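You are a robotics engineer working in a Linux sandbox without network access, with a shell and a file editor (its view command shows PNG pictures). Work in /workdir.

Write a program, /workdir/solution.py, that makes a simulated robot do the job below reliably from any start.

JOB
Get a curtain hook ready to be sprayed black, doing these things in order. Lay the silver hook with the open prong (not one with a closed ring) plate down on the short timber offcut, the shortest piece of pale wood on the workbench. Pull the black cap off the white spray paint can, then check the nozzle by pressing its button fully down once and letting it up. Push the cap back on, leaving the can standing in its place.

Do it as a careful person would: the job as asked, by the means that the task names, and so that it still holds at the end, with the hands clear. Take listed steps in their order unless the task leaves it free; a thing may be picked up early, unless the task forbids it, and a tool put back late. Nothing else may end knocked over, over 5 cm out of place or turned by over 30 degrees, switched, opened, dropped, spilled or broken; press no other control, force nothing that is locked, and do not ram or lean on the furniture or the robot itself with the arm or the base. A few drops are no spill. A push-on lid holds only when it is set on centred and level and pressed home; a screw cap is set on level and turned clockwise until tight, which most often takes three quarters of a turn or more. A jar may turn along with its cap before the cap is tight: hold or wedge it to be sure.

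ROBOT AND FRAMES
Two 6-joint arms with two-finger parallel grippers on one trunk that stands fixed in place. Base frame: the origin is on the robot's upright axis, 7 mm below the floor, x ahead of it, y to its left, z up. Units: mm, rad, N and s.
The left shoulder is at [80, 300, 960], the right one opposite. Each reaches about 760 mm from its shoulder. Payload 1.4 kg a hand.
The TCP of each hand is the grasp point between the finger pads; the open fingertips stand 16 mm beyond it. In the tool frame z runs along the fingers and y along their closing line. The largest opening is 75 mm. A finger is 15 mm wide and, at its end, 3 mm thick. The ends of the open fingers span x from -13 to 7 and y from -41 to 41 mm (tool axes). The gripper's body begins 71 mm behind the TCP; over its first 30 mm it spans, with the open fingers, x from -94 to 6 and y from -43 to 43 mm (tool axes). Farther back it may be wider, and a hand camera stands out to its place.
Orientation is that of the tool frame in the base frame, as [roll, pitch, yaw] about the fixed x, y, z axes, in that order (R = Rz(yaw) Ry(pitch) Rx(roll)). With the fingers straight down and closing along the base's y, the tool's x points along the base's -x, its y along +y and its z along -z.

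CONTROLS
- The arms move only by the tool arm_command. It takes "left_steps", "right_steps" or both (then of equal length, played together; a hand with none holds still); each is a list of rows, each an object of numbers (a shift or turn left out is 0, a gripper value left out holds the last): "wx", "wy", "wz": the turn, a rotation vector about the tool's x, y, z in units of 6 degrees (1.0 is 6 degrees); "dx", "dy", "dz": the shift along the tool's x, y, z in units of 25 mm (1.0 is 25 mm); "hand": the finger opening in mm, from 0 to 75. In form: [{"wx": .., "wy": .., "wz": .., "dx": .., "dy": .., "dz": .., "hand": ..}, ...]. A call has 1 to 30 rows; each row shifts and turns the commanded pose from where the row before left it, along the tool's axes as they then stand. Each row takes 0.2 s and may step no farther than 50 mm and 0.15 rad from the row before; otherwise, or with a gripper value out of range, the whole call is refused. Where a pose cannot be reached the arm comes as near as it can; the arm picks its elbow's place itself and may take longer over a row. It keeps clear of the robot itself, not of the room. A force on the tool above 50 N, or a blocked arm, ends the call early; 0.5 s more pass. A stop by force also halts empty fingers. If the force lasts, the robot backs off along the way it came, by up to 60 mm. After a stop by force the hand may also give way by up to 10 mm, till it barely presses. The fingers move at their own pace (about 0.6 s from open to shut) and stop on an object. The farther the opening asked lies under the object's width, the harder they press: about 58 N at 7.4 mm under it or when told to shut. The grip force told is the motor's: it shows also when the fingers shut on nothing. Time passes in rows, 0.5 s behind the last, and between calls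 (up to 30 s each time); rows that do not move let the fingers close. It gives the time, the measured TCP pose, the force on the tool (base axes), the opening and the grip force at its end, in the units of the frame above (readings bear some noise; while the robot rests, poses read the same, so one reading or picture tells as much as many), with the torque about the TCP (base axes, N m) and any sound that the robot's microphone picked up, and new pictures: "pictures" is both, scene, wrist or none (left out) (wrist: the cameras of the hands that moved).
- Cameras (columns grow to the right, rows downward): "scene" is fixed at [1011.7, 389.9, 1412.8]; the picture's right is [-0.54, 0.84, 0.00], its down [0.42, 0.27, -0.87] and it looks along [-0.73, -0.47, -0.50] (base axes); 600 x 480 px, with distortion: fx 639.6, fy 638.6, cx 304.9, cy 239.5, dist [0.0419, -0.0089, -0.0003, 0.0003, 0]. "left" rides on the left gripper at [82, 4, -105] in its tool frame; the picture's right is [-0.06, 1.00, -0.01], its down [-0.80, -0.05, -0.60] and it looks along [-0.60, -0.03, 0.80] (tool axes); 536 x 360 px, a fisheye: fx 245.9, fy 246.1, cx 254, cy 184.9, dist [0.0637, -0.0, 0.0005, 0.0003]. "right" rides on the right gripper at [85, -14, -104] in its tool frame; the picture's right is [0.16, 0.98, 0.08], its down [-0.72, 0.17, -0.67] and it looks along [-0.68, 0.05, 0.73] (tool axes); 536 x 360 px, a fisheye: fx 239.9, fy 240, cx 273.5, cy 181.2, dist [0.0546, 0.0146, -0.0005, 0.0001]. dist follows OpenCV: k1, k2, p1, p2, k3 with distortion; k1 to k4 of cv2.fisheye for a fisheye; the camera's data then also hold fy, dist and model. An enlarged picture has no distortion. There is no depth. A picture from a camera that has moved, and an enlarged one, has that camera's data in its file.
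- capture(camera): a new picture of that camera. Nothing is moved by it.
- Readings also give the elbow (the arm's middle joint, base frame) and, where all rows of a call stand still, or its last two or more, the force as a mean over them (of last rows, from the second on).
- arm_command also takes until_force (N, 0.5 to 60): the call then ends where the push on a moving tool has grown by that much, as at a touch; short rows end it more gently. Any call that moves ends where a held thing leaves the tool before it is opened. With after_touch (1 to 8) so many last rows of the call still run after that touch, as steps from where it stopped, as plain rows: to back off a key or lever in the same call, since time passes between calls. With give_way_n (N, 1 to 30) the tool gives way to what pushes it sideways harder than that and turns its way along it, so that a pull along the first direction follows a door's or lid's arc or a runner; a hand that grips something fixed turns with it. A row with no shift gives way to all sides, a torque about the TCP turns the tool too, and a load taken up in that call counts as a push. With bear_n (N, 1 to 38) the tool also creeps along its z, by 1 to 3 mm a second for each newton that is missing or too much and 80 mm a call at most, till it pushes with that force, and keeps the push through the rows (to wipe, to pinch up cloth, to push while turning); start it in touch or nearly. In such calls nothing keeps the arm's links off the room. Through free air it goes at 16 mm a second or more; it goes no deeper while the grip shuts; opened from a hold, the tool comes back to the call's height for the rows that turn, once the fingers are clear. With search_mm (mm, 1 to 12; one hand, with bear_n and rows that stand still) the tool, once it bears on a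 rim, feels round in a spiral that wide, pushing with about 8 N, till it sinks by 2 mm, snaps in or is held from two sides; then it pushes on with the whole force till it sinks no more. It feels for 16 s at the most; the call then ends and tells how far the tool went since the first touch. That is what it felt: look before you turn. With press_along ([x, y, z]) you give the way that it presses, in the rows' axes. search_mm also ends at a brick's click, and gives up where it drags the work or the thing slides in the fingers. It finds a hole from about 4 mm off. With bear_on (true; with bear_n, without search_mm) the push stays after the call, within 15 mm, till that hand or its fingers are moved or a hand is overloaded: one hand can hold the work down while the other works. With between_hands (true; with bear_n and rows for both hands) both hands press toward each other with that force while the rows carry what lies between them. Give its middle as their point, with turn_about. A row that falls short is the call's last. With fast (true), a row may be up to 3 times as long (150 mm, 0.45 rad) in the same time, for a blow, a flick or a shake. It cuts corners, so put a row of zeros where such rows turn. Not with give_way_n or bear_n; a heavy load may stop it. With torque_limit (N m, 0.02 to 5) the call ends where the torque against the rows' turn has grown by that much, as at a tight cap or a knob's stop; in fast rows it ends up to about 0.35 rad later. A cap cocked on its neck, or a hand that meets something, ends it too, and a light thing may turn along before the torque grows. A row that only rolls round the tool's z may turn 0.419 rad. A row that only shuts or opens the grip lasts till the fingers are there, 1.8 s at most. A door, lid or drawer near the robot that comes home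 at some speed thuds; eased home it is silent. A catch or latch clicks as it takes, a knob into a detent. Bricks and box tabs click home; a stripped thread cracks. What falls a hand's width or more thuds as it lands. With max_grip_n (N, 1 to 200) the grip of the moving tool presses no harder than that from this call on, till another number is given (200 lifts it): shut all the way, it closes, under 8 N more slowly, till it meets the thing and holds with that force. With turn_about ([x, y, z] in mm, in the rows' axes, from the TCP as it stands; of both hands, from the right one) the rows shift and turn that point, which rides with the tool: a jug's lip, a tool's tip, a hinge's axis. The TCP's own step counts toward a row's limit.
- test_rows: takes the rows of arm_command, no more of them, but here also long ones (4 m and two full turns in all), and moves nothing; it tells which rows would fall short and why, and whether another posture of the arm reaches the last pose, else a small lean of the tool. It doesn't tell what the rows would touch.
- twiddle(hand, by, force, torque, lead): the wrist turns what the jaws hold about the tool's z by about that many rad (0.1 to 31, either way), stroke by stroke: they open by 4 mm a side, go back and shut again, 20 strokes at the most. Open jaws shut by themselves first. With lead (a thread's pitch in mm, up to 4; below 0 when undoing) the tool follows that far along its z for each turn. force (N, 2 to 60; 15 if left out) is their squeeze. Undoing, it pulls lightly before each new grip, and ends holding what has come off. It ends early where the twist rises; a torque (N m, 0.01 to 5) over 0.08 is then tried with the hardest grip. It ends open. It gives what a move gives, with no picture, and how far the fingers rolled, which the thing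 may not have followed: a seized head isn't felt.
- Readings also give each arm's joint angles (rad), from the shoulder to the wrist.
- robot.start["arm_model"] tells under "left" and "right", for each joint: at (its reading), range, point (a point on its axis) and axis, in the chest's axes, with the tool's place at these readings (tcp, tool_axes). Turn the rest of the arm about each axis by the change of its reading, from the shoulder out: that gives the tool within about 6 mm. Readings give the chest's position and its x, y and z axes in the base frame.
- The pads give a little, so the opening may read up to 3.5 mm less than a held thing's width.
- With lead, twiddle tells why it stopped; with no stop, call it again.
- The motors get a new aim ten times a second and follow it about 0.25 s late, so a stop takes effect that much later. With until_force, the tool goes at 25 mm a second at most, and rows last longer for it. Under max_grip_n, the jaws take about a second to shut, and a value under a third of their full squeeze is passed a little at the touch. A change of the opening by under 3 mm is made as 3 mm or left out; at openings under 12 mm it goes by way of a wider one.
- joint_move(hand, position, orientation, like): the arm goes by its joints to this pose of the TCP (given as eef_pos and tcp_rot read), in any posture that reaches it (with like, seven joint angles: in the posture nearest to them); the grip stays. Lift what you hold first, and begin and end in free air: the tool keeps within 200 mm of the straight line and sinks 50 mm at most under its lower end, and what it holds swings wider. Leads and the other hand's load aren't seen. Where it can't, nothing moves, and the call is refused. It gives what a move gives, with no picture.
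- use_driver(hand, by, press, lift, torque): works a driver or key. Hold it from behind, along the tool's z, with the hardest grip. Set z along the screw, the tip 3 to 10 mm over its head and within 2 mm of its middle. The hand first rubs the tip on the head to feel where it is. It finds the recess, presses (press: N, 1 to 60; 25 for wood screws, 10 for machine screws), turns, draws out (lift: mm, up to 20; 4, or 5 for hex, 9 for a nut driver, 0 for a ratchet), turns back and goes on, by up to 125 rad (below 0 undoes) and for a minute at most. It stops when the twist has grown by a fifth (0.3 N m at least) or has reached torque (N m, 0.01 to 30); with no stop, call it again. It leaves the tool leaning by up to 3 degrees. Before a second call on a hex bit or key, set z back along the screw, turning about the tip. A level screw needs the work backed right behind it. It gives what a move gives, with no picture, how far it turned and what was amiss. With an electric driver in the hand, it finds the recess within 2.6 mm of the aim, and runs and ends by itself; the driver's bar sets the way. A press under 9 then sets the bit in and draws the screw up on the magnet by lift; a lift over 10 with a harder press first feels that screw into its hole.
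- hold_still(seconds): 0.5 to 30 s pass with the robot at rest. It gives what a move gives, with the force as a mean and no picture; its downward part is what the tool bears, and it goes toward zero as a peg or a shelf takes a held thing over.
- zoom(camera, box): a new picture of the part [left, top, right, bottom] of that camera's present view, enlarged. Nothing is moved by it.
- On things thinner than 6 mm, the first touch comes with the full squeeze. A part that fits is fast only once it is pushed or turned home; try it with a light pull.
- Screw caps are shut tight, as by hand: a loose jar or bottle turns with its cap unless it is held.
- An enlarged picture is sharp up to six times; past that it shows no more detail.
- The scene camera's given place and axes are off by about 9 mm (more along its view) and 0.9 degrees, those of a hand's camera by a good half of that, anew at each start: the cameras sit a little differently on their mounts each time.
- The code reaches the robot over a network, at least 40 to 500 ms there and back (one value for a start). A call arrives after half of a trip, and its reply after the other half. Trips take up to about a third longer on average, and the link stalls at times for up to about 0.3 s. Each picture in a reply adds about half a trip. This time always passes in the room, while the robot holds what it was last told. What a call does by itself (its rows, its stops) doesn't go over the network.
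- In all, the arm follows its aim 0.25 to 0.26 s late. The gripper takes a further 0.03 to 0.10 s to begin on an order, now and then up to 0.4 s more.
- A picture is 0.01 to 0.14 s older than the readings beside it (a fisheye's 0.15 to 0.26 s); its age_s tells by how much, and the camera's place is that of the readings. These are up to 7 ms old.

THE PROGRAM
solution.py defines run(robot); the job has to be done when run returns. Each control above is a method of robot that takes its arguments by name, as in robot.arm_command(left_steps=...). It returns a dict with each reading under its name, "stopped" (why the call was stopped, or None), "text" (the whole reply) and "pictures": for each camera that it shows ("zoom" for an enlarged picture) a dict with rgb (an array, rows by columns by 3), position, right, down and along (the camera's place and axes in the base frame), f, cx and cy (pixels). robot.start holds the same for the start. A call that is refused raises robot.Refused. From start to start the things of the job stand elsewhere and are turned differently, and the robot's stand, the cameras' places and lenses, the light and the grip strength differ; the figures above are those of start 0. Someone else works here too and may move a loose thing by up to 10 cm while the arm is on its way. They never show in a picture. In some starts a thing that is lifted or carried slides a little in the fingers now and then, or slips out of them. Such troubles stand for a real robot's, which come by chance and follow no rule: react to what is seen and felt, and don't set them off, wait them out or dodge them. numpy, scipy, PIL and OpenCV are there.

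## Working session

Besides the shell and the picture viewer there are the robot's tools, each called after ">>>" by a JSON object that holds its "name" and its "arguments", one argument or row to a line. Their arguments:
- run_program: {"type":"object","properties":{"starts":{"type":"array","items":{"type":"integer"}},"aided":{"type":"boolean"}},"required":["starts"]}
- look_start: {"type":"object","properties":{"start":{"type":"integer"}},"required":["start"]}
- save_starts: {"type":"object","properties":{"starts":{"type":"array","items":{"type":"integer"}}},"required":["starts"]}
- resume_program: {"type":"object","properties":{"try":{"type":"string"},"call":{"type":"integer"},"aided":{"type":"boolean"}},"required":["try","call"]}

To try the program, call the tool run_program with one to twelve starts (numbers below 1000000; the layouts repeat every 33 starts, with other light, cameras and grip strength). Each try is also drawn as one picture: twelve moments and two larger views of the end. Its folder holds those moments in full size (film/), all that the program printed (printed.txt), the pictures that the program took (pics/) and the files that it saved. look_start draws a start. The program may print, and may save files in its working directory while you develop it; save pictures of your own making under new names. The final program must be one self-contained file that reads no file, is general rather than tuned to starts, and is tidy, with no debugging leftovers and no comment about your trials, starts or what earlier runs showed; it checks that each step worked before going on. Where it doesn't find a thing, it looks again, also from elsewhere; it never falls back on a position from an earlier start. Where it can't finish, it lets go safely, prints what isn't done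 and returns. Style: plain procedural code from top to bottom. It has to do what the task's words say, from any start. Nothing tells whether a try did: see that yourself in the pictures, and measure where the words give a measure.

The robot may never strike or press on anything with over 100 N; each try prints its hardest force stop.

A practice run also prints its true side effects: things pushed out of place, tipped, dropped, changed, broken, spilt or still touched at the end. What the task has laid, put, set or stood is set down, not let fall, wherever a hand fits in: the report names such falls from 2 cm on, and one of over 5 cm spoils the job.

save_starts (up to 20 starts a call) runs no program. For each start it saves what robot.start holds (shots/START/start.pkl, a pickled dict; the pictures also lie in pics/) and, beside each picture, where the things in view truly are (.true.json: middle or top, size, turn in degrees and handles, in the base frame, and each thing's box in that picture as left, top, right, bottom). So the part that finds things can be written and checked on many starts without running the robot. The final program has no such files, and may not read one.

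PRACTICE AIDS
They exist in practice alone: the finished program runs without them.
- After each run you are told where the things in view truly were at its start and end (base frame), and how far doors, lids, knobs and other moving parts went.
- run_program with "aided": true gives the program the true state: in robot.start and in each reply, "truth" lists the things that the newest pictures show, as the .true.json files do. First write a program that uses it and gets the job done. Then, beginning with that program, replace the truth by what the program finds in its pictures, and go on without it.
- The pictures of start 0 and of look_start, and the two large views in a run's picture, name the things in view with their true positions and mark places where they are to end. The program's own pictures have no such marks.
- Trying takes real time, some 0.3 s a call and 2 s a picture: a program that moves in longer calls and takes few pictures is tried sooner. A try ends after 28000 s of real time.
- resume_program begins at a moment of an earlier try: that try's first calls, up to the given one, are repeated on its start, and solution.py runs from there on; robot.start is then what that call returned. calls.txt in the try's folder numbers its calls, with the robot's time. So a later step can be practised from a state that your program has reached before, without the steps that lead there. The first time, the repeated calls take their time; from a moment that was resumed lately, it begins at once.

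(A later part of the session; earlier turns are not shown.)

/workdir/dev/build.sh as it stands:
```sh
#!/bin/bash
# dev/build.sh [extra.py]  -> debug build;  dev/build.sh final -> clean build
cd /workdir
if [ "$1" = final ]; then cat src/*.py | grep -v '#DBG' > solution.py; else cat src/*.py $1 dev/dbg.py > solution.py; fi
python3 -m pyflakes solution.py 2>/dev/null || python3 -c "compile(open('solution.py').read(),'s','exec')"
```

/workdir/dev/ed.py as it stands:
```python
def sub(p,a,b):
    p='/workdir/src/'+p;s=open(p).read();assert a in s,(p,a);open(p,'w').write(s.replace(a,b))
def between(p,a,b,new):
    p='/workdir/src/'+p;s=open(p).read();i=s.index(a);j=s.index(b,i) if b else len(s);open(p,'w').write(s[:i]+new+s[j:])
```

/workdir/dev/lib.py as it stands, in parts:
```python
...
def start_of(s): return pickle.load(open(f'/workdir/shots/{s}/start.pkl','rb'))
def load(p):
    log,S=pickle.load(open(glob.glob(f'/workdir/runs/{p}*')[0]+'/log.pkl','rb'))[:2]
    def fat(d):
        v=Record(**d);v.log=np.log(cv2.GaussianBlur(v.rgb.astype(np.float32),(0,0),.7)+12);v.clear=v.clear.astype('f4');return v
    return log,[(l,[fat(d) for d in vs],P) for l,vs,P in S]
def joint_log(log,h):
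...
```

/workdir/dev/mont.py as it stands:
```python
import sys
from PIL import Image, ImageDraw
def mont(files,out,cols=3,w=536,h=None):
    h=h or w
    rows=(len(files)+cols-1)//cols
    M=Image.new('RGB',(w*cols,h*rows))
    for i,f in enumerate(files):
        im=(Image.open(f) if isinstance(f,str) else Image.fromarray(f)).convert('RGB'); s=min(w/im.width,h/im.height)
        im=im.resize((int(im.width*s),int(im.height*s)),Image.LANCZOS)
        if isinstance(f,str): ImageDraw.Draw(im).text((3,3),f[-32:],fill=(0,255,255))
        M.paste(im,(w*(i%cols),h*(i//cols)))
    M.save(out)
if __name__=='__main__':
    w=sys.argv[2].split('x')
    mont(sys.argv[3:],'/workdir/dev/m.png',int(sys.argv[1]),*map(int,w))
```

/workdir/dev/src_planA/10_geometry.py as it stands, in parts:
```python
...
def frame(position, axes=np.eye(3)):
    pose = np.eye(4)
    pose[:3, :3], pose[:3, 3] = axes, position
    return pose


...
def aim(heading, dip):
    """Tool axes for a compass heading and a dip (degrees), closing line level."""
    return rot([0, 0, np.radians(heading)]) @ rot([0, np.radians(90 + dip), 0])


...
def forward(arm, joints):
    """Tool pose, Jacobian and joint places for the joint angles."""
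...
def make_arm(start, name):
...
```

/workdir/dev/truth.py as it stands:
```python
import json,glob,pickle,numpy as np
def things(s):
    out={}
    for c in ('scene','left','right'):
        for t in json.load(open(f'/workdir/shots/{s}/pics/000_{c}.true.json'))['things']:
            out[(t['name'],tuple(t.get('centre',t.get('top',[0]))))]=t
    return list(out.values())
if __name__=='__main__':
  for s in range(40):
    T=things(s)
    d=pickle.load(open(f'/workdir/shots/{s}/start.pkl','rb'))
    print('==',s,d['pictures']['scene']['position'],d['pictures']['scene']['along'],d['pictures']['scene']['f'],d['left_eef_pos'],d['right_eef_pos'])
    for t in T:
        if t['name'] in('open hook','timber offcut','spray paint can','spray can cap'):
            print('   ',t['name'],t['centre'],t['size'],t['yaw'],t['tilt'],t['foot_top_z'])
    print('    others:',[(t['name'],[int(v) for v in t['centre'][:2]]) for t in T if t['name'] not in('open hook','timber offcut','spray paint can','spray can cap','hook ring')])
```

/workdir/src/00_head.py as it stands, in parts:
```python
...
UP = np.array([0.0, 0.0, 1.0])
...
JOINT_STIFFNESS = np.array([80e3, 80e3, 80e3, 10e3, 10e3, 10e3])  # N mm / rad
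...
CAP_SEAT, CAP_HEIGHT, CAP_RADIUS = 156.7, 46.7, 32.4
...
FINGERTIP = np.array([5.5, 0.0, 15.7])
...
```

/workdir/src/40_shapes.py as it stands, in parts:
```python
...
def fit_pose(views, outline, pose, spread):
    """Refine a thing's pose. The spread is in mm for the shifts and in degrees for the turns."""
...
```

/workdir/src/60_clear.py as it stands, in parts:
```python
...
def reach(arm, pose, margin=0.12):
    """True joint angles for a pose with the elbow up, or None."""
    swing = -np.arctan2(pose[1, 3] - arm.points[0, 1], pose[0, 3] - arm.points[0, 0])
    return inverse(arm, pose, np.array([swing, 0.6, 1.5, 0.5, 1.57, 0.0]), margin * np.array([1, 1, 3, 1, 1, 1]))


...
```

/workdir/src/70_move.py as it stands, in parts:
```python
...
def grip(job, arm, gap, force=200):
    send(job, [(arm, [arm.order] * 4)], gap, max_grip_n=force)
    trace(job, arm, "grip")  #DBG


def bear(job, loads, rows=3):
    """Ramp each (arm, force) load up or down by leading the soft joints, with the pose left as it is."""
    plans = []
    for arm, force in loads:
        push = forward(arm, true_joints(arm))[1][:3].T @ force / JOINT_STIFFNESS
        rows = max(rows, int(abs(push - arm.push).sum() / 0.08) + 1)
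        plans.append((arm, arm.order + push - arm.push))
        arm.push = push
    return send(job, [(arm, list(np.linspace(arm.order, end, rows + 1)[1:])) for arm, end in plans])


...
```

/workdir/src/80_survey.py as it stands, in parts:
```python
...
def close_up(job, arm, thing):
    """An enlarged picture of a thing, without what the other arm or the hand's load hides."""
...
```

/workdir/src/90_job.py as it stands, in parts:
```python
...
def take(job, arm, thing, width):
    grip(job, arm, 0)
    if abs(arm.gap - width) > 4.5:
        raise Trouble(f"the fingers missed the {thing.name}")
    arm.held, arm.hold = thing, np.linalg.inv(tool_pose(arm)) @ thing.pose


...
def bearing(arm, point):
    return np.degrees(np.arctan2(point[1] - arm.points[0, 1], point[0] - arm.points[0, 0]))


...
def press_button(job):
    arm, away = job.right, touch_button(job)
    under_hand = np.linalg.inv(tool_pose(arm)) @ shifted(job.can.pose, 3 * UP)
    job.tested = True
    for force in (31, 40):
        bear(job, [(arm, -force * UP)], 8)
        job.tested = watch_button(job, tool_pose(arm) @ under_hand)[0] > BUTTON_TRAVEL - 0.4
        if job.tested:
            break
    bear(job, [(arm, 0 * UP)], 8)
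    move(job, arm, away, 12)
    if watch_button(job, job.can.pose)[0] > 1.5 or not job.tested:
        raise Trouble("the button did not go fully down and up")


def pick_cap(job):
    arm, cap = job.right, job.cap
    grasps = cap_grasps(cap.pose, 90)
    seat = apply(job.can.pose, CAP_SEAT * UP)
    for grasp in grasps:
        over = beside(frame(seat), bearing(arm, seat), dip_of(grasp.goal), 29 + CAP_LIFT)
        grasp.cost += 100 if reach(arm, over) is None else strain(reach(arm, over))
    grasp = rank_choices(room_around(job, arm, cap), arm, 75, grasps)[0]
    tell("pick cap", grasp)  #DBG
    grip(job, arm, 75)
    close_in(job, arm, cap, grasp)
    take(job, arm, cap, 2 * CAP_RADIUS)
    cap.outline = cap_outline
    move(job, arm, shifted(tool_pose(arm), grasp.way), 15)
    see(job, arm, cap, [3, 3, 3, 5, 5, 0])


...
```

```bash
cd /workdir && grep -n -E "plan|gap" runs/016_start31/trace.txt | awk '{ $0=$0; print }' | grep -E "plan| r " | cut -c1-200 | sed -n 8,75p; ls runs/016_start31 | tail -30; wc -l solution.py
```

```text
24:   plan pick [553.4 212.  840.3] heading -29 dip 70 clear 50 cost 0
40:   plan place [502.6  87.4 876.9] heading -57 dip 70 clear 87 cost 5
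52:   plan hold [ 523.1 -127.5  922.3] heading -40 dip 5 clear 21 cost 5
66:   plan pull [ 527.5 -133.6  997.3] heading 40 dip 55 clear 11 cost 20
67:#71 157.2 r grip [ 350.2 -400.4 1078.6] miss [0. 0. 0.] [0. 0. 0.] F [-2.7  2.1 -3. ] gap 75.0 0.0
69:#74 172.1 r travel [ 504.8 -151.4 1046.9] miss [-1.5 -2.4 -4.6] [-0.2  0.8 -0.4] F [-2.7 -2.6 -0.8] gap 75.0 0.1
71:#76 174.0 r move [ 504.7 -147.8 1038.8] miss [-0.6 -0.9  1.8] [-0.1 -0.1 -0.2] F [ 2.  -1.2  2. ] gap 75.0 0.1
73:#78 176.2 r move [ 513.2 -141.1 1024.2] miss [ 1.2  0.9 -1. ] [-0.1 -0.  -0.3] F [-1.  -0.5  1.7] gap 75.0 0.2
74:#79 177.6 r move [ 514.5 -140.4 1023.2] miss [-0.2  0.1  0.1] [ 0.1  0.1 -0. ] F [-5.2 -2.2 -2. ] gap 75.0 0.0
76:#81 179.8 r move [ 521.3 -133.5 1008.1] miss [ 0.8 -0.  -1.5] [-0.   0.2 -0.2] F [-0.1 -0.5  1.5] gap 75.0 0.0
78:#83 182.0 r move [ 529.  -128.5  998. ] miss [ 0.   0.9 -1.8] [-0.1  0.3  0.2] F [-3.7 -1.4 -1.3] gap 75.0 0.0
80:#85 184.0 r grip [ 529.  -127.3  998.1] miss [0. 0. 0.] [0. 0. 0.] F [-6.1 -2.6 -0.1] gap 66.8 56.2
82:#86 185.3 r pull [ 529.7 -126.9  998.7] miss [0. 0. 0.] [0. 0. 0.] F [ 0.7 -1.1 -0.1] gap 66.8 55.7
84:#87 186.6 r pull [ 538.1 -124.2 1008.7] miss [0. 0. 0.] [0. 0. 0.] F [ 0.5  0.9 -1.6] gap 66.8 55.8 ('heard', 'pop')
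86:#88 187.9 r pull [ 544.8 -121.9 1019.4] miss [0. 0. 0.] [0. 0. 0.] F [ 5.3  0.5 -0.3] gap 66.8 55.8
88:#89 190.2 r move [ 529.7 -127.  1044.9] miss [-0.7 -0.3  1.2] [-0.1 -0.3  0. ] F [-10.9  -2.5  -7.2] gap 66.8 56.5
95:   plan park [ 460.3 -440.   835.5] heading -19 dip 54 clear 35 cost 6
97:#102 249.3 r travel [ 431.8 -430.9  975.2] miss [0.2 0.8 0.3] [-0.1 -0.   0.3] F [-1.7  0.1  0.7] gap 66.8 56.5
98:#103 252.6 r move [ 452.9 -437.7  870.1] miss [0.3 0.2 0.3] [-0.1 -0.3  0.4] F [-0.5 -1.2  1.7] gap 66.8 55.8
100:#105 254.9 r move [ 459.2 -439.8  844.7] miss [ 1.3 -0.3  0.8] [-0.2 -0.4 -0. ] F [-0.4 -0.9  1.3] gap 66.8 55.8
101:#106 256.8 r move [ 463.1 -441.   836.3] miss [-2.7  0.9 -3.8] [ 0.1  0.4 -0. ] F [-0.5 -1.6  2.7] gap 66.8 56.1
102:#107 258.8 r move [ 465.6 -442.3  836.4] miss [-5.2  2.2 -9. ] [0.7 1.1 0.2] F [-1.3 -1.   5. ] gap 66.8 55.8
103:#108 260.3 r move [ 466.3 -442.2  836.7] miss [-0.7 -0.1 -1.3] [ 0.1  0.2 -0.3] F [-2.7  0.7  1.6] gap 66.8 55.8
104:#109 261.9 r grip [ 466.4 -442.1  836.7] miss [0. 0. 0.] [0. 0. 0.] F [-2.1  0.2  1.9] gap 75.0 0.1
105:#110 265.0 r move [ 455.4 -438.   890.2] miss [-0.3 -0.2  2.5] [-0.1 -0.  -0. ] F [-0.4 -1.4 -2.7] gap 75.0 0.1
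107:#112 268.1 r move [ 434.  -430.1  976.1] miss [-2.   0.1 -0.6] [-0.1  0.5  0.2] F [-2.8  2.4 -3.2] gap 75.0 0.0
108:   plan press [ 525.7 -128.9 1029.3] heading 20 dip 60 clear 238 cost 16
109:#113 270.3 r grip [ 434.1 -430.1  976.1] miss [0. 0. 0.] [0. 0. 0.] F [ 0.8 -0.1 -0.9] gap 0.0 39.3
111:#116 290.4 r travel [ 515.9 -130.7 1049.6] miss [-0.5 -2.1 -1.3] [-0.2  0.3 -0.3] F [-9.9 -4.  -5. ] gap 0.0 38.6
113:#118 292.2 r move [ 516.8 -132.7 1043.9] miss [-0.4 -0.4  4. ] [ 0.1 -0.3 -0.2] F [1.  0.4 0.9] gap 0.0 39.5
114:#119 293.6 r move [ 516.9 -132.6 1053.1] miss [-0.5 -0.5 -5.2] [-0.3  0.5 -0.1] F [-2.6 -1.5 -2. ] gap 0.0 39.0
115:#120 295.1 r move [ 516.  -133.  1051.5] miss [ 0.4 -0.  -3.6] [-0.1  0.2 -0.1] F [1.7 1.9 2. ] gap 0.0 38.6
116:#121 296.6 r move [ 516.2 -133.1 1049.7] miss [ 0.2 -0.  -1.8] [-0.1  0.1 -0.1] F [8.3 3.5 4.4] gap 0.0 38.9
118:#123 298.5 r move [ 520.5 -132.5 1039.6] miss [0.9 0.3 1.1] [-0.1 -0.1  0. ] F [-2.3 -0.3  0.5] gap 0.0 39.4
120:#125 300.5 r move [ 526.8 -130.3 1034.4] miss [-1.7 -0.6  0.6] [-0.1  0.1  0.1] F [5.7 2.1 3.9] gap 0.0 39.2
121:#126 302.0 r move [ 524.7 -130.8 1031.4] miss [ 0.4 -0.   3.5] [ 0.2 -0.4  0.1] F [5.8 1.2 2.7] gap 0.0 39.0
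122:#127 303.4 r move [ 525.4 -131.2 1040. ] miss [-0.3  0.3 -5. ] [-0.   0.5  0.2] F [6.6 2.7 2.9] gap 0.0 39.2
123:#128 304.9 r move [ 525.3 -132.2 1032.4] miss [-0.2  1.3  2.5] [-0.  -0.   0.1] F [5.5 1.7 3.9] gap 0.0 38.7
124:#129 306.3 r move [ 525.  -131.1 1034.9] miss [0.1 0.2 0. ] [-0.1  0.2 -0.1] F [-5.7 -3.4 -3.1] gap 0.0 39.3
126:#131 308.1 r move [ 526.3 -129.8 1029.2] miss [0.6 0.6 0.2] [ 0.4  0.  -0.1] F [-4.  -1.3 -0.5] gap 0.0 39.3
128:#133 310.7 r move [ 528.7 -129.8 1021.4] miss [-1.7  0.6 -5. ] [0.1 0.7 0. ] F [2.1 1.9 2.5] gap 0.0 39.3
135:#139 319.6 r move [ 517.9 -132.7 1058.7] miss [-1.3 -0.3 -0.2] [0.3 0.1 0.1] F [-5.8 -2.2 -4.5] gap 0.0 38.9
139:   plan pick cap [ 464.3 -441.6  832.2] heading -60 dip 55 clear 35 cost 2
140:#141 323.6 r grip [ 518.  -132.7 1057.6] miss [0. 0. 0.] [0. 0. 0.] F [-1.3 -0.8 -0.6] gap 74.8 0.0
142:#145 346.2 r travel [ 448.9 -415.7  965.7] miss [-0.3  1.5  1.5] [-0.1 -0.   0.4] F [-3.1  0.3 -0.5] gap 74.8 0.1
144:#147 349.6 r move [ 457.4 -428.2  908.5] miss [-0.9  0.6 -0.5] [-0.1 -0.2  0.4] F [-1.1  0.6  1.9] gap 74.8 0.0
146:#149 352.1 r move [ 460.8 -434.1  878.6] miss [-0.8  0.2 -0.5] [ 0. -0.  0.] F [-0.4  0.1  2.4] gap 74.8 0.0
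148:#151 354.5 r move [ 463.1 -438.   855.5] miss [ 0.1 -0.6 -1.9] [ 0.  0. -0.] F [-0.9  0.4  2.4] gap 74.8 0.1
150:#153 356.8 r move [ 465.  -442.7  835.8] miss [ 0.6  0.3 -1.8] [0.  0.2 0.1] F [-3.5 -0.1  2.6] gap 74.8 0.0
152:#155 358.7 r grip [ 465.  -442.7  834.9] miss [0. 0. 0.] [0. 0. 0.] F [-2.2  0.8  1.6] gap 56.6 53.3
fit015_can.jpg
fit016_can.jpg
fit017_can.jpg
fit018_can.jpg
fit019_can.jpg
fit020_cap.jpg
fit021_can.jpg
fit022_cap.jpg
fit023_cap.jpg
fit024_can.jpg
fit025_can.jpg
fit026_can.jpg
fit027_can.jpg
fit028_can.jpg
fit029_neck.jpg
fit030_button.jpg
fit031_neck.jpg
fit032_button.jpg
fit033_neck.jpg
fit034_button.jpg
fit035_cap.jpg
fit036_cap.jpg
fit037_cap.jpg
fit038_cap.jpg
fit039_cap.jpg
log.pkl
pics
printed.txt
solution.py
trace.txt
1442 solution.py
```

```bash
cd /workdir && ls runs/016_start31/film runs/016_start31/*.png runs/016* -d; python3 dev/mont.py 2 560 runs/016_start31/fit039_cap.jpg runs/016_start31/fit019_can.jpg runs/016_start31/fit022_cap.jpg runs/016_start31/fit020_cap.jpg; python3 - <<'E'
import sys; sys.path.insert(0,'dev')
from lib import *
log,S=load('016_start31')
for i in (84,90,104,111,146,154):
    n,k,r=log[i]
    print(i,n,[t for t in r.get('truth',[]) if 'cap' in t['name']])
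print(log[155][2]['text'][-1500:])
E
```

```text
runs/016_start31
runs/016_start31/film
runs/016_start31/film.png
runs/016_start7
84 zoom [{'name': 'spray can cap', 'centre': [531.0, -138.0, 993.0], 'size': [69.0, 67.0, 42.0], 'yaw': 101.0, 'tilt': 0, 'foot_top_z': [971.0, 1014.0]}]
90 arm_command [{'name': 'spray can cap', 'centre': [531.0, -136.0, 1040.0], 'size': [69.0, 67.0, 42.0], 'yaw': 101.0, 'tilt': 0, 'foot_top_z': [1018.0, 1061.0]}]
104 zoom [{'name': 'spray can cap', 'centre': [450.0, -446.0, 865.0], 'size': [69.0, 67.0, 42.0], 'yaw': 42.0, 'tilt': 1, 'foot_top_z': [844.0, 886.0]}]
111 zoom [{'name': 'spray can cap', 'centre': [463.0, -450.0, 831.0], 'size': [69.0, 67.0, 42.0], 'yaw': 42.0, 'tilt': 0, 'foot_top_z': [810.0, 852.0]}]
146 zoom [{'name': 'spray can cap', 'centre': [463.0, -450.0, 831.0], 'size': [69.0, 67.0, 42.0], 'yaw': 42.0, 'tilt': 0, 'foot_top_z': [810.0, 852.0]}]
154 zoom [{'name': 'spray can cap', 'centre': [463.0, -450.0, 831.0], 'size': [69.0, 67.0, 42.0], 'yaw': 42.0, 'tilt': 0, 'foot_top_z': [810.0, 852.0]}]
t: 358.7
left_eef_pos: [359.5, 400.5, 1083.8]
left_tcp_rot: [3.119, 0.389, -3.074]
left_contact_force: [-1.2, -1.0, 0.2]
left_mean force: [-1.08, -0.45, -0.2]
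left_moment: [0.01, -0.01, 0.0]
left_finger_gap: 75.0
left_grip_force: 0.0
left_joint angles: [-0.33, 0.052, 0.0, 1.354, 1.351, 1.494, -0.243]
left_elbow: [92.1, 311.0, 1223.9]
right_eef_pos: [461.2, -450.9, 835.3]
right_tcp_rot: [-3.098, 0.625, 2.135]
right_contact_force: [-2.1, 0.3, 1.5]
right_mean force: [-2.23, 0.82, 1.64]
right_moment: [-0.09, -0.03, -0.02]
right_finger_gap: 56.6
right_grip_force: 53.3
right_joint angles: [-0.25, 0.469, 0.0, 1.897, 0.321, 2.018, 0.667]
right_elbow: [195.2, -333.9, 1195.2]
right joints allow a turn about the tool's z of: [1.396, -2.793]
chest position: [0.2, 0.1, 959.9]
chest axes: [[1.0, 0.0, 0.0], [0.0, 1.0, 0.0], [0.0, 0.0, 1.0]]
```

View /workdir/dev/m.png

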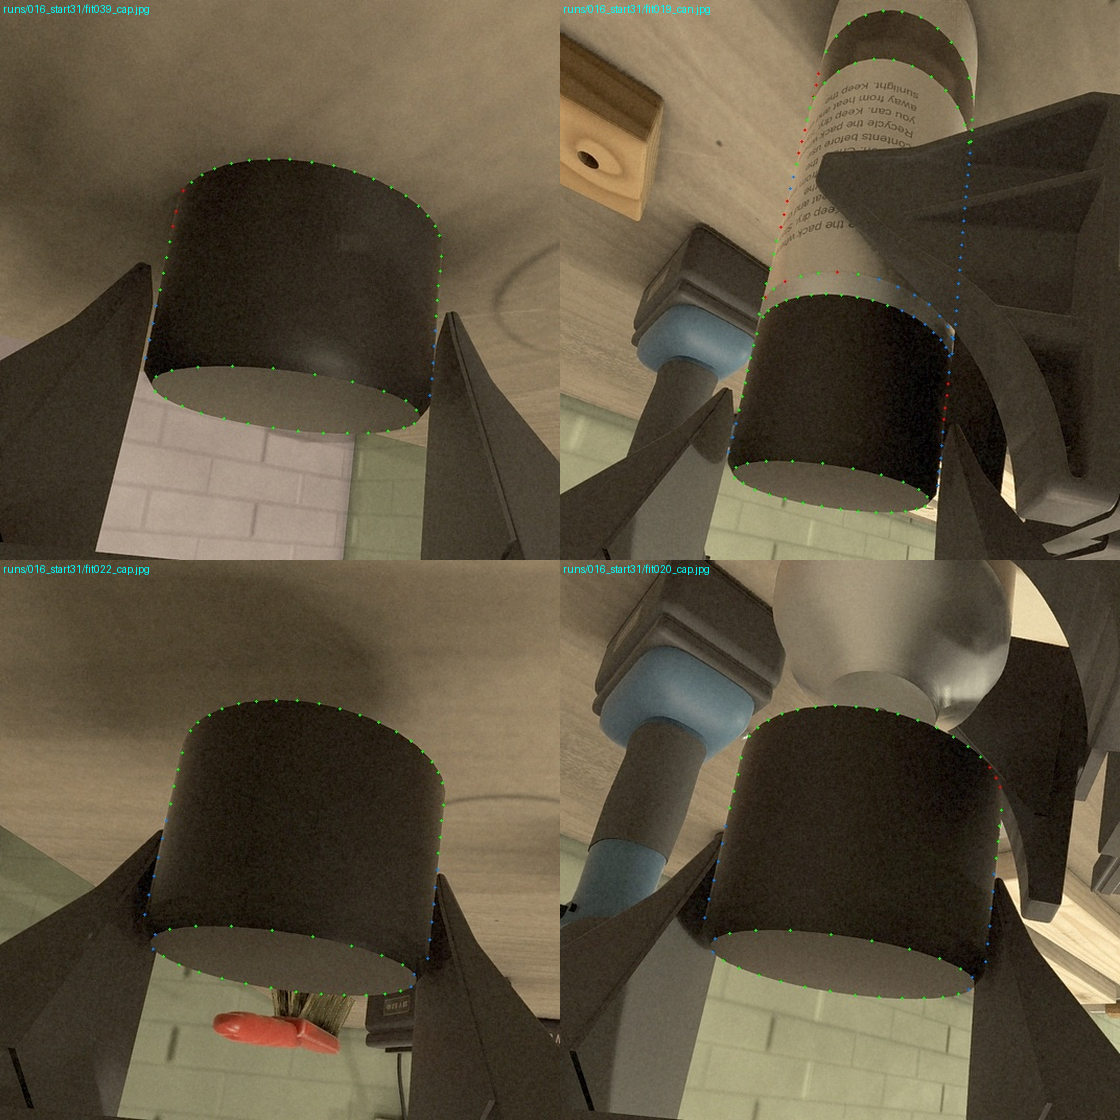

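```bash
cd /workdir && cat > dev/t17.py <<'E'
from lib import *
a=make_arm(start_of(7),'right');print(a.limits, a.points)
for top in ([646,-119,1003],[526,-129,1009],[430,-200,1000]):
    top=np.array(top,float);print(top)
    print('dip  '+' '.join('%5d'%s for s in range(-90,91,15)))
    for dip in (3,10,20,30,36,42,50,60,70,80,88):
        row=[]
        for aside in range(-90,91,15):
            R=aim(bearing(a,top)+aside,dip);P=frame(top-R@FINGERTIP,R);q=reach(a,P)
            if q is None: row.append('    -');continue
            J=forward(a,q)[1];F=np.array([0,0,-30.]);d=J.T@np.r_[F,np.cross(R@FINGERTIP,F)]/JOINT_STIFFNESS
            row.append('%5.2f'%np.linalg.norm(d))
        print('%3d  '%dip+' '.join(row))
E
cd dev && python3 t17.py; python3 - <<'E'
from lib import *
import glob
for p in sorted(glob.glob('/workdir/runs/01[0-6]*')):
    log,S=load(p.split('/')[-1])
    for h in('left','right'):
        try: JL=joint_log(log,h)
        except Exception as e: 
            JL=[]
            cut=[i for i,(n,k,r) in enumerate(log) if r.get('stopped') or 'out of reach' in r.get('text','')]
            JL=joint_log(log[:cut[0]+1],h)
        prev=None
        for i,Q,q,tau in JL:
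            st=log[i][2].get('stopped')
            if prev is not None and (np.linalg.norm(Q[-1]-q)>0.28 or st):
                ref=prev if st else q
                print(p[-12:],h[0],i,'dt %.1f'%(log[i][2]['t']-[r['t'] for n,k,r in log[:i] if 't' in r][-1]),'norm',np.linalg.norm(Q-ref,axis=1),'max %.2f'%abs(Q[-1]-ref).max(),(st or '')[:60])
            prev=q
            if st: break
E
```

```text
[[-2.58  3.02]
 [-1.54  2.06]
 [ 0.03  3.05]
 [-1.54  1.54]
 [ 0.03  3.11]
 [-2.06  2.06]] [[  60.1 -300.2  919.1]
 [  80.1 -300.3  960. ]
 [ 198.8 -300.9 1195.8]
 [ 440.9 -302.2 1124.7]
 [ 480.5 -302.5 1050.7]
 [ 441.  -302.5 1015.4]]
[ 646. -119. 1003.]
dip    -90   -75   -60   -45   -30   -15     0    15    30    45    60    75    90
  3      -     -  0.44  0.56  0.68  0.78  0.81  0.78  0.68  0.56  0.44     -     -
 10      -     -  0.49  0.56  0.67  0.75  0.78  0.75  0.67  0.56  0.49     -     -
 20      -     -     -  0.55  0.64  0.70  0.73  0.70  0.64  0.55     -     -     -
 30      -     -     -  0.52  0.58  0.63  0.65  0.63  0.58  0.52     -     -     -
 36      -     -     -     -  0.54  0.58  0.60  0.58  0.54     -     -     -     -
 42      -     -     -     -     -  0.53  0.54  0.53     -     -     -     -     -
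 50      -     -     -     -     -     -     -     -     -     -     -     -     -
 60      -     -     -     -     -     -     -     -     -     -     -     -     -
 70      -     -     -     -     -     -     -     -     -     -     -     -     -
 80      -     -     -     -     -     -     -     -     -     -     -     -     -
 88      -     -     -     -     -     -     -     -     -     -     -     -     -
[ 526. -129. 1009.]
dip    -90   -75   -60   -45   -30   -15     0    15    30    45    60    75    90
  3      -     -  0.40  0.51  0.65  0.76  0.80  0.76  0.65  0.51  0.40     -     -
 10      -     -  0.48  0.52  0.64  0.73  0.77  0.73  0.64  0.52  0.48     -     -
 20      -     -  0.49  0.52  0.61  0.69  0.72  0.69  0.61  0.52  0.49     -     -
 30      -     -  0.45  0.49  0.56  0.62  0.64  0.62  0.56  0.49  0.45     -     -
 36      -     -  0.42  0.46  0.52  0.57  0.59  0.57  0.52  0.46  0.42     -     -
 42      -     -  0.38  0.42  0.47  0.51  0.53  0.51  0.47  0.42  0.38     -     -
 50      -     -     -  0.37  0.40  0.43  0.44  0.43  0.40  0.37     -     -     -
 60      -     -     -     -  0.31  0.33  0.33  0.33  0.31     -     -     -     -
 70      -     -     -     -     -     -     -     -     -     -     -     -     -
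 80      -     -     -     -     -     -     -     -     -     -     -     -     -
 88      -     -     -     -     -     -     -     -     -     -     -     -     -
[ 430. -200. 1000.]
dip    -90   -75   -60   -45   -30   -15     0    15    30    45    60    75    90
  3      -     -     -  0.44  0.59     -     -     -  0.59  0.44     -     -     -
 10      -     -  0.52  0.47  0.59  0.71  0.76  0.71  0.59  0.47  0.52     -     -
 20      -     -  0.48  0.49  0.57  0.67  0.71  0.67  0.57  0.49  0.48     -     -
 30      -     -  0.43  0.46  0.53  0.60  0.63  0.60  0.53  0.46  0.43     -     -
 36      -     -  0.40  0.43  0.50  0.55  0.57  0.55  0.50  0.43  0.40     -     -
 42      -     -  0.36  0.40  0.45  0.50  0.51  0.50  0.45  0.40  0.36     -     -
 50      -     -  0.31  0.34  0.38  0.42  0.43  0.42  0.38  0.34  0.31     -     -
 60      -     -  0.24  0.27  0.29  0.31  0.32  0.31  0.29  0.27  0.24     -     -
 70      -     -  0.18  0.19  0.20  0.21  0.21  0.21  0.20  0.19  0.18     -     -
 80      -     -     -     -     -     -     -     -     -     -     -     -     -
 88      -     -     -     -     -     -     -     -     -     -     -     -     -Traceback (most recent call last):
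  File "<stdin>", line 4, in <module>
  File "/workdir/dev/lib.py", line 48, in load
    log,S=pickle.load(open(glob.glob(f'/workdir/runs/{p}*')[0]+'/log.pkl','rb'))[:2]
          ~~~~~~~~~~~^^^^^^^^^^^^^^^^^^^^^^^^^^^^^^^^^^^^^^^^^^^^^^^^^^^^^^^^^^^
EOFError: Ran out of input
```

```bash
cd /workdir/dev && cat > t18.py <<'E'
from lib import *
import glob
for p in sorted(sum([glob.glob('/workdir/runs/%s*'%a) for a in sys.argv[1:]],[])):
    try: log,S=pickle.load(open(p+'/log.pkl','rb'))[:2]
    except Exception: continue
    cut=[i for i,(n,k,r) in enumerate(log) if r.get('stopped') or 'out of reach' in r.get('text','')]
    if cut: log=log[:cut[0]+1]
    for h in('left','right'):
        JL=joint_log(log,h)
        prev=None
        for i,Q,q,tau in JL:
            st=log[i][2].get('stopped')
            if prev is not None and (np.linalg.norm(Q[-1]-q)>0.28 or st):
                ref=prev if st else q
                print(p[-11:],h[0],i,'dt %.1f'%(log[i][2]['t']-[r['t'] for n,k,r in log[:i] if 't' in r][-1]),'norm',np.linalg.norm(Q-ref,axis=1),'max %.2f'%abs(Q[-1]-ref).max(),(st or '')[:40])
            prev=q
E
python3 t18.py 01
```

```text
011_start12 l 99 dt 1.6 norm [0.26 0.28 0.3  0.3  0.3 ] max 0.27 
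011_start12 l 100 dt 1.6 norm [0.31 0.33 0.35 0.35 0.35] max 0.31 
011_start12 l 131 dt 1.9 norm [0.26 0.28 0.31 0.31 0.31] max 0.28 
011_start12 l 134 dt 1.9 norm [0.32 0.35 0.37 0.37 0.37] max 0.34 
011_start12 l 137 dt 1.9 norm [0.39 0.42 0.45 0.45 0.45] max 0.41 
011_start12 l 140 dt 2.3 norm [0.47 0.5  0.52 0.52 0.52] max 0.48 stopped in row 5 (left hand): the arm wa
013_start31 l 20 dt 1.6 norm [0.27 0.28 0.28 0.28 0.28] max 0.21 
013_start31 l 21 dt 1.7 norm [0.29 0.29 0.3  0.3  0.3 ] max 0.22 
013_start31 l 22 dt 1.6 norm [0.31 0.31 0.32 0.32 0.32] max 0.24 
013_start31 l 23 dt 1.7 norm [0.32 0.32 0.33 0.33 0.33] max 0.25 
013_start31 l 24 dt 1.6 norm [0.33 0.34 0.34 0.34 0.34] max 0.26 
013_start31 l 25 dt 1.7 norm [0.35 0.35 0.36 0.36 0.36] max 0.27 
013_start31 l 26 dt 1.7 norm [0.36 0.37 0.37 0.37 0.37] max 0.28 
013_start31 l 40 dt 1.6 norm [0.28 0.29 0.3  0.3  0.3 ] max 0.24 
013_start31 l 41 dt 1.7 norm [0.3  0.31 0.32 0.32 0.32] max 0.26 
013_start31 l 42 dt 1.6 norm [0.32 0.33 0.34 0.34 0.34] max 0.28 
013_start31 l 43 dt 1.7 norm [0.35 0.36 0.37 0.37 0.37] max 0.30 
013_start31 l 44 dt 1.6 norm [0.37 0.38 0.39 0.39 0.39] max 0.32 
013_start31 l 45 dt 2.2 norm [0.4  0.41 0.42 0.42 0.42] max 0.34 stopped in row 5 (left hand): the arm wa
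014_start12 l 99 dt 1.6 norm [0.26 0.28 0.3  0.3  0.3 ] max 0.27 
014_start31 l 102 dt 1.7 norm [0.26 0.28 0.3  0.3  0.3 ] max 0.27 
014_start31 l 103 dt 1.7 norm [0.31 0.33 0.35 0.35 0.35] max 0.32 
015_start31 l 91 dt 1.6 norm [0.29 0.31 0.32 0.32 0.32] max 0.30 
015_start31 l 92 dt 1.7 norm [0.34 0.35 0.37 0.37 0.37] max 0.34 
015_start31 r 127 dt 2.9 norm [0.05 0.1  0.14 0.19 0.23 0.27 0.32 0.36 0.36 0.36] max 0.29 
015_start31 r 129 dt 2.0 norm [0.37 0.39 0.4  0.41 0.42 0.43 0.45 0.46 0.46 0.46] max 0.36 
/015_start7 r 144 dt 4.0 norm [0.11 0.15 0.2  0.24 0.29 0.33 0.38 0.42 0.47 0.51 0.56 0.6  0.6  0.6 ] max 0.52 stopped in row 13 (right hand): the arm 
016_start31 r 136 dt 2.6 norm [0.06 0.09 0.13 0.17 0.21 0.25 0.29 0.33] max 0.26 
/016_start7 r 153 dt 3.8 norm [0.1  0.14 0.19 0.24 0.28 0.33 0.38 0.43 0.47 0.52 0.57] max 0.49 stopped in row 11 (right hand): the arm 
```

```bash
cd /workdir/dev && python3 - <<'E'
from ed import *
sub('70_move.py','def bear(job, loads, rows=3):','def bear(job, loads, rows=2):')
sub('90_job.py','''    for force in (31, 40):
        bear(job, [(arm, -force * UP)], 8)
''','''    bear(job, [(arm, -20 * UP)], 5)
    for force in (27, 31, 35, 39):
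        bear(job, [(arm, -force * UP)])
''')
sub('90_job.py','''    take(job, arm, cap, 2 * CAP_RADIUS)
    cap.outline = cap_outline
''','''    for force in (8, 15, 25, 35, 200):  #DBG
        grip(job, arm, 0, force); fit_pose([close_up(job, arm, cap)], cap.outline, cap.pose, [1] * 6); print(job.robot.truth["spray can cap"])  #DBG
    take(job, arm, cap, 2 * CAP_RADIUS)
    cap.outline = cap_outline
''')
sub('90_job.py','if abs(arm.gap - width) > 4.5:','if not 0.75 * width - 3 < arm.gap < width + 4.5:')
E
cd .. && dev/build.sh
```

```text
(no output)
```

>>> {"name": "run_program", "arguments": {
  "starts": [31,7],
  "aided": true
}}

```text
start 31: the program ran to its end; ended at 453 s after 230 calls; force stops 0; side effects: none; picture: runs/017_start31/film.png
truly, at the start (base frame, mm): open hook middle [577.0, 197.0, 833.0], turned 150.0 degrees; timber offcut middle [540.0, 37.0, 829.0], turned 123.0 degrees; spray paint can middle [531.0, -137.0, 899.0], turned 102.0 degrees; glue bottle middle [555.0, -324.0, 897.0], turned 49.0 degrees; spray can cap middle [531.0, -137.0, 993.0], turned 102.0 degrees; pilot bit middle [684.0, -259.0, 867.0], turned -77.0 degrees; bit block middle [684.0, -259.0, 827.0], turned -77.0 degrees; long driver bit middle [694.0, -298.0, 857.0], turned -77.0 degrees; ring hook middle [734.0, 166.0, 820.0], turned -99.0 degrees; wood screw middle [657.0, -41.0, 813.0], turned -33.0 degrees; hook ring middle [756.0, 163.0, 815.0], turned to -7.0 degrees (shut -7.0, open 187.0); drill battery middle [760.0, -122.0, 839.0], turned -89.0 degrees; ring hook middle [747.0, 72.0, 820.0], turned -71.0 degrees; blue cordless drill middle [771.0, -122.0, 976.0], turned -89.0 degrees; drill battery middle [798.0, -452.0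, 839.0], turned -131.0 degrees; wood screw middle [729.0, -32.0, 813.0], turned 168.0 degrees
truly, at the end (base frame, mm): open hook middle [518.0, 69.0, 871.0], turned 123.0 degrees; timber offcut middle [540.0, 37.0, 829.0], turned 123.0 degrees; spray paint can middle [530.0, -136.0, 899.0], turned 101.0 degrees; glue bottle middle [555.0, -324.0, 897.0], turned 49.0 degrees; spray can cap middle [530.0, -136.0, 993.0], turned 101.0 degrees; long driver bit middle [694.0, -298.0, 857.0], turned -77.0 degrees; pilot bit middle [684.0, -259.0, 867.0], turned -77.0 degrees; bit block middle [684.0, -259.0, 827.0], turned -77.0 degrees
truly, parts that move: hook ring turns from -7 (shut) to 187 (open) degrees: -7 at the start, -7 to -7 on the way, -7 at the end; blue drill direction switch slides from -5 (shut) to 5 (open) mm: 5 at the start, 5 to 5 on the way, 5 at the end; blue drill lamp switch slides from 0 (shut) to 13 (open) mm: 0 at the start, 0 to 0 on the way, 0 at the end; blue drill speed switch slides from 0 (shut) to 13 (open) mm: 0 at the start, 0 to 0 on the way, 0 at the end; blue drill trigger slides from 0 (shut) to 9 (open) mm: -0 at the start, -0 to -0 on the way, -0 at the end; hook ring turns from -7 (shut) to 187 (open) degrees: -7 at the start, -7 to -7 on the way, -7 at the end; hook ring turns from -7 (shut) to 187 (open) degrees: -7 at the start, -7 to -7 on the way, -7 at the end; hook ring turns from -7 (shut) to 187 (open) degrees: -7 at the start, -7 to -7 on the way, -7 at the end
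0, -469.0, 831.0], 'size': [69.0, 67.0, 42.0], 'yaw': 52.0, 'tilt': 0, 'foot_top_z': [810.0, 852.0]}
{'name': 'spray can cap', 'centre': [501.0, -469.0, 831.0], 'size': [69.0, 67.0, 42.0], 'yaw': 52.0, 'tilt': 0, 'foot_top_z': [810.0, 852.0]}
{'name': 'spray can cap', 'centre': [501.0, -469.0, 831.0], 'size': [69.0, 67.0, 42.0], 'yaw': 52.0, 'tilt': 0, 'foot_top_z': [810.0, 852.0]}
{'name': 'spray can cap', 'centre': [501.0, -469.0, 831.0], 'size': [69.0, 67.0, 42.0], 'yaw': 52.0, 'tilt': 0, 'foot_top_z': [810.0, 852.0]}
{'name': 'spray can cap', 'centre': [501.0, -469.0, 831.0], 'size': [69.0, 67.0, 42.0], 'yaw': 52.0, 'tilt': 0, 'foot_top_z': [810.0, 852.0]}
heard snap 27
cpu 42 calls 231

start 7: the program ran to its end; ended at 358 s after 152 calls; force stops 0; side effects: spray button is still touched; picture: runs/017_start7/film.png
truly, at the start (base frame, mm): open hook middle [489.0, 254.0, 829.0], turned 126.0 degrees; timber offcut middle [529.0, 53.0, 825.0], turned -156.0 degrees; spray paint can middle [650.0, -119.0, 896.0], turned -83.0 degrees; glue bottle middle [610.0, 386.0, 894.0], turned 167.0 degrees; long driver bit middle [706.0, -246.0, 854.0], turned -115.0 degrees; ring hook middle [704.0, 260.0, 817.0], turned -22.0 degrees; hook ring middle [712.0, 281.0, 812.0], turned to -7.0 degrees (shut -7.0, open 187.0); spray can cap middle [650.0, -119.0, 989.0], turned -83.0 degrees; pilot bit middle [723.0, -210.0, 864.0], turned -115.0 degrees; bit block middle [723.0, -210.0, 823.0], turned -115.0 degrees; ring hook middle [723.0, 152.0, 817.0], turned -136.0 degrees; hook ring middle [739.0, 136.0, 812.0], turned to -7.0 degrees (shut -7.0, open 187.0); wood screw middle [705.0, 55.0, 809.0], turned 10.0 degrees; drill battery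 middle [809.0, -274.0, 836.0], turned -37.0 degrees; wood screw middle [774.0, 93.0, 809.0], turned 136.0 degrees; two-by-four middle [697.0, 626.0, 825.0], turned -84.0 degrees
truly, at the end (base frame, mm): open hook middle [528.0, 52.0, 867.0], turned -156.0 degrees; timber offcut middle [528.0, 54.0, 825.0], turned -156.0 degrees; spray paint can middle [646.0, -121.0, 896.0], turned -82.0 degrees; spray button middle [646.0, -121.0, 996.0], slid to -0.0 (shut 0.0, open 4.0); blue cordless drill middle [791.0, -21.0, 973.0], turned -79.0 degrees; blue drill direction switch middle [807.0, -23.0, 1004.0], slid to 5.0 (shut -5.0, open 5.0); blue drill speed switch middle [799.0, -20.0, 1082.0], slid to 0.0 (shut 0.0, open 13.0); pilot bit middle [723.0, -210.0, 864.0], turned -115.0 degrees; long driver bit middle [706.0, -246.0, 854.0], turned -115.0 degrees; bit block middle [723.0, -210.0, 823.0], turned -115.0 degrees; spray can cap middle [508.0, -201.0, 827.0], turned -99.0 degrees; drill battery middle [781.0, -23.0, 836.0], turned -79.0 degrees; blue drill clutch collar middle [873.0, -6.0, 1046.0], turned to 120.0 degrees (shut 0.0, open 300.0); wood screw middle [705.0, 55.0, 809.0], turned 10.0 degrees; drill battery middle [809.0, -274.0, 836.0], turned -37.0 degrees; blue drill chuck middle [915.0, 2.0, 1046.0], turned to -0.0 degrees (shut 0.0, open 360.0)
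truly, parts that move: hook ring turns from -7 (shut) to 187 (open) degrees: -7 at the start, -7 to -7 on the way, -7 at the end; hook ring turns from -7 (shut) to 187 (open) degrees: -7 at the start, -7 to -7 on the way, -7 at the end; hook ring turns from -7 (shut) to 187 (open) degrees: -7 at the start, -7 to -7 on the way, -7 at the end; blue drill speed switch slides from 0 (shut) to 13 (open) mm: 0 at the start, 0 to 0 on the way, 0 at the end; hook ring turns from -7 (shut) to 187 (open) degrees: -7 at the start, -7 to -7 on the way, -7 at the end; hook ring turns from -7 (shut) to 187 (open) degrees: -7 at the start, -7 to -7 on the way, -7 at the end; blue drill direction switch slides from -5 (shut) to 5 (open) mm: 5 at the start, 5 to 5 on the way, 5 at the end; blue drill clutch collar turns from 0 (shut) to 300 (open) degrees: 120 at the start, 120 to 120 on the way, 120 at the end
3823 1548 1009
popped at 9
travel -0.0 tip [2.9 0.5 1. ] [-5.4 -1.6  0.6] -0.0 [([652.0, -119.0, 896.0], 0)] None
STOP est axes: [[1.0, 0.0, 0.0], [0.0, 1.0, 0.0], [0.0, 0.0, 1.0]] | stops so far: 1 | stopped in row 3 (right hand): the arm was blocked (hand on something outside); the commanded pose is now the measured one
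Traceback (most recent call last):
<run_path>.Trouble: an arm stopped: stopped in row 3 (right hand): the arm was blocked (hand on something outside); the commanded pose is now the measured one

cpu 38 calls 153
```

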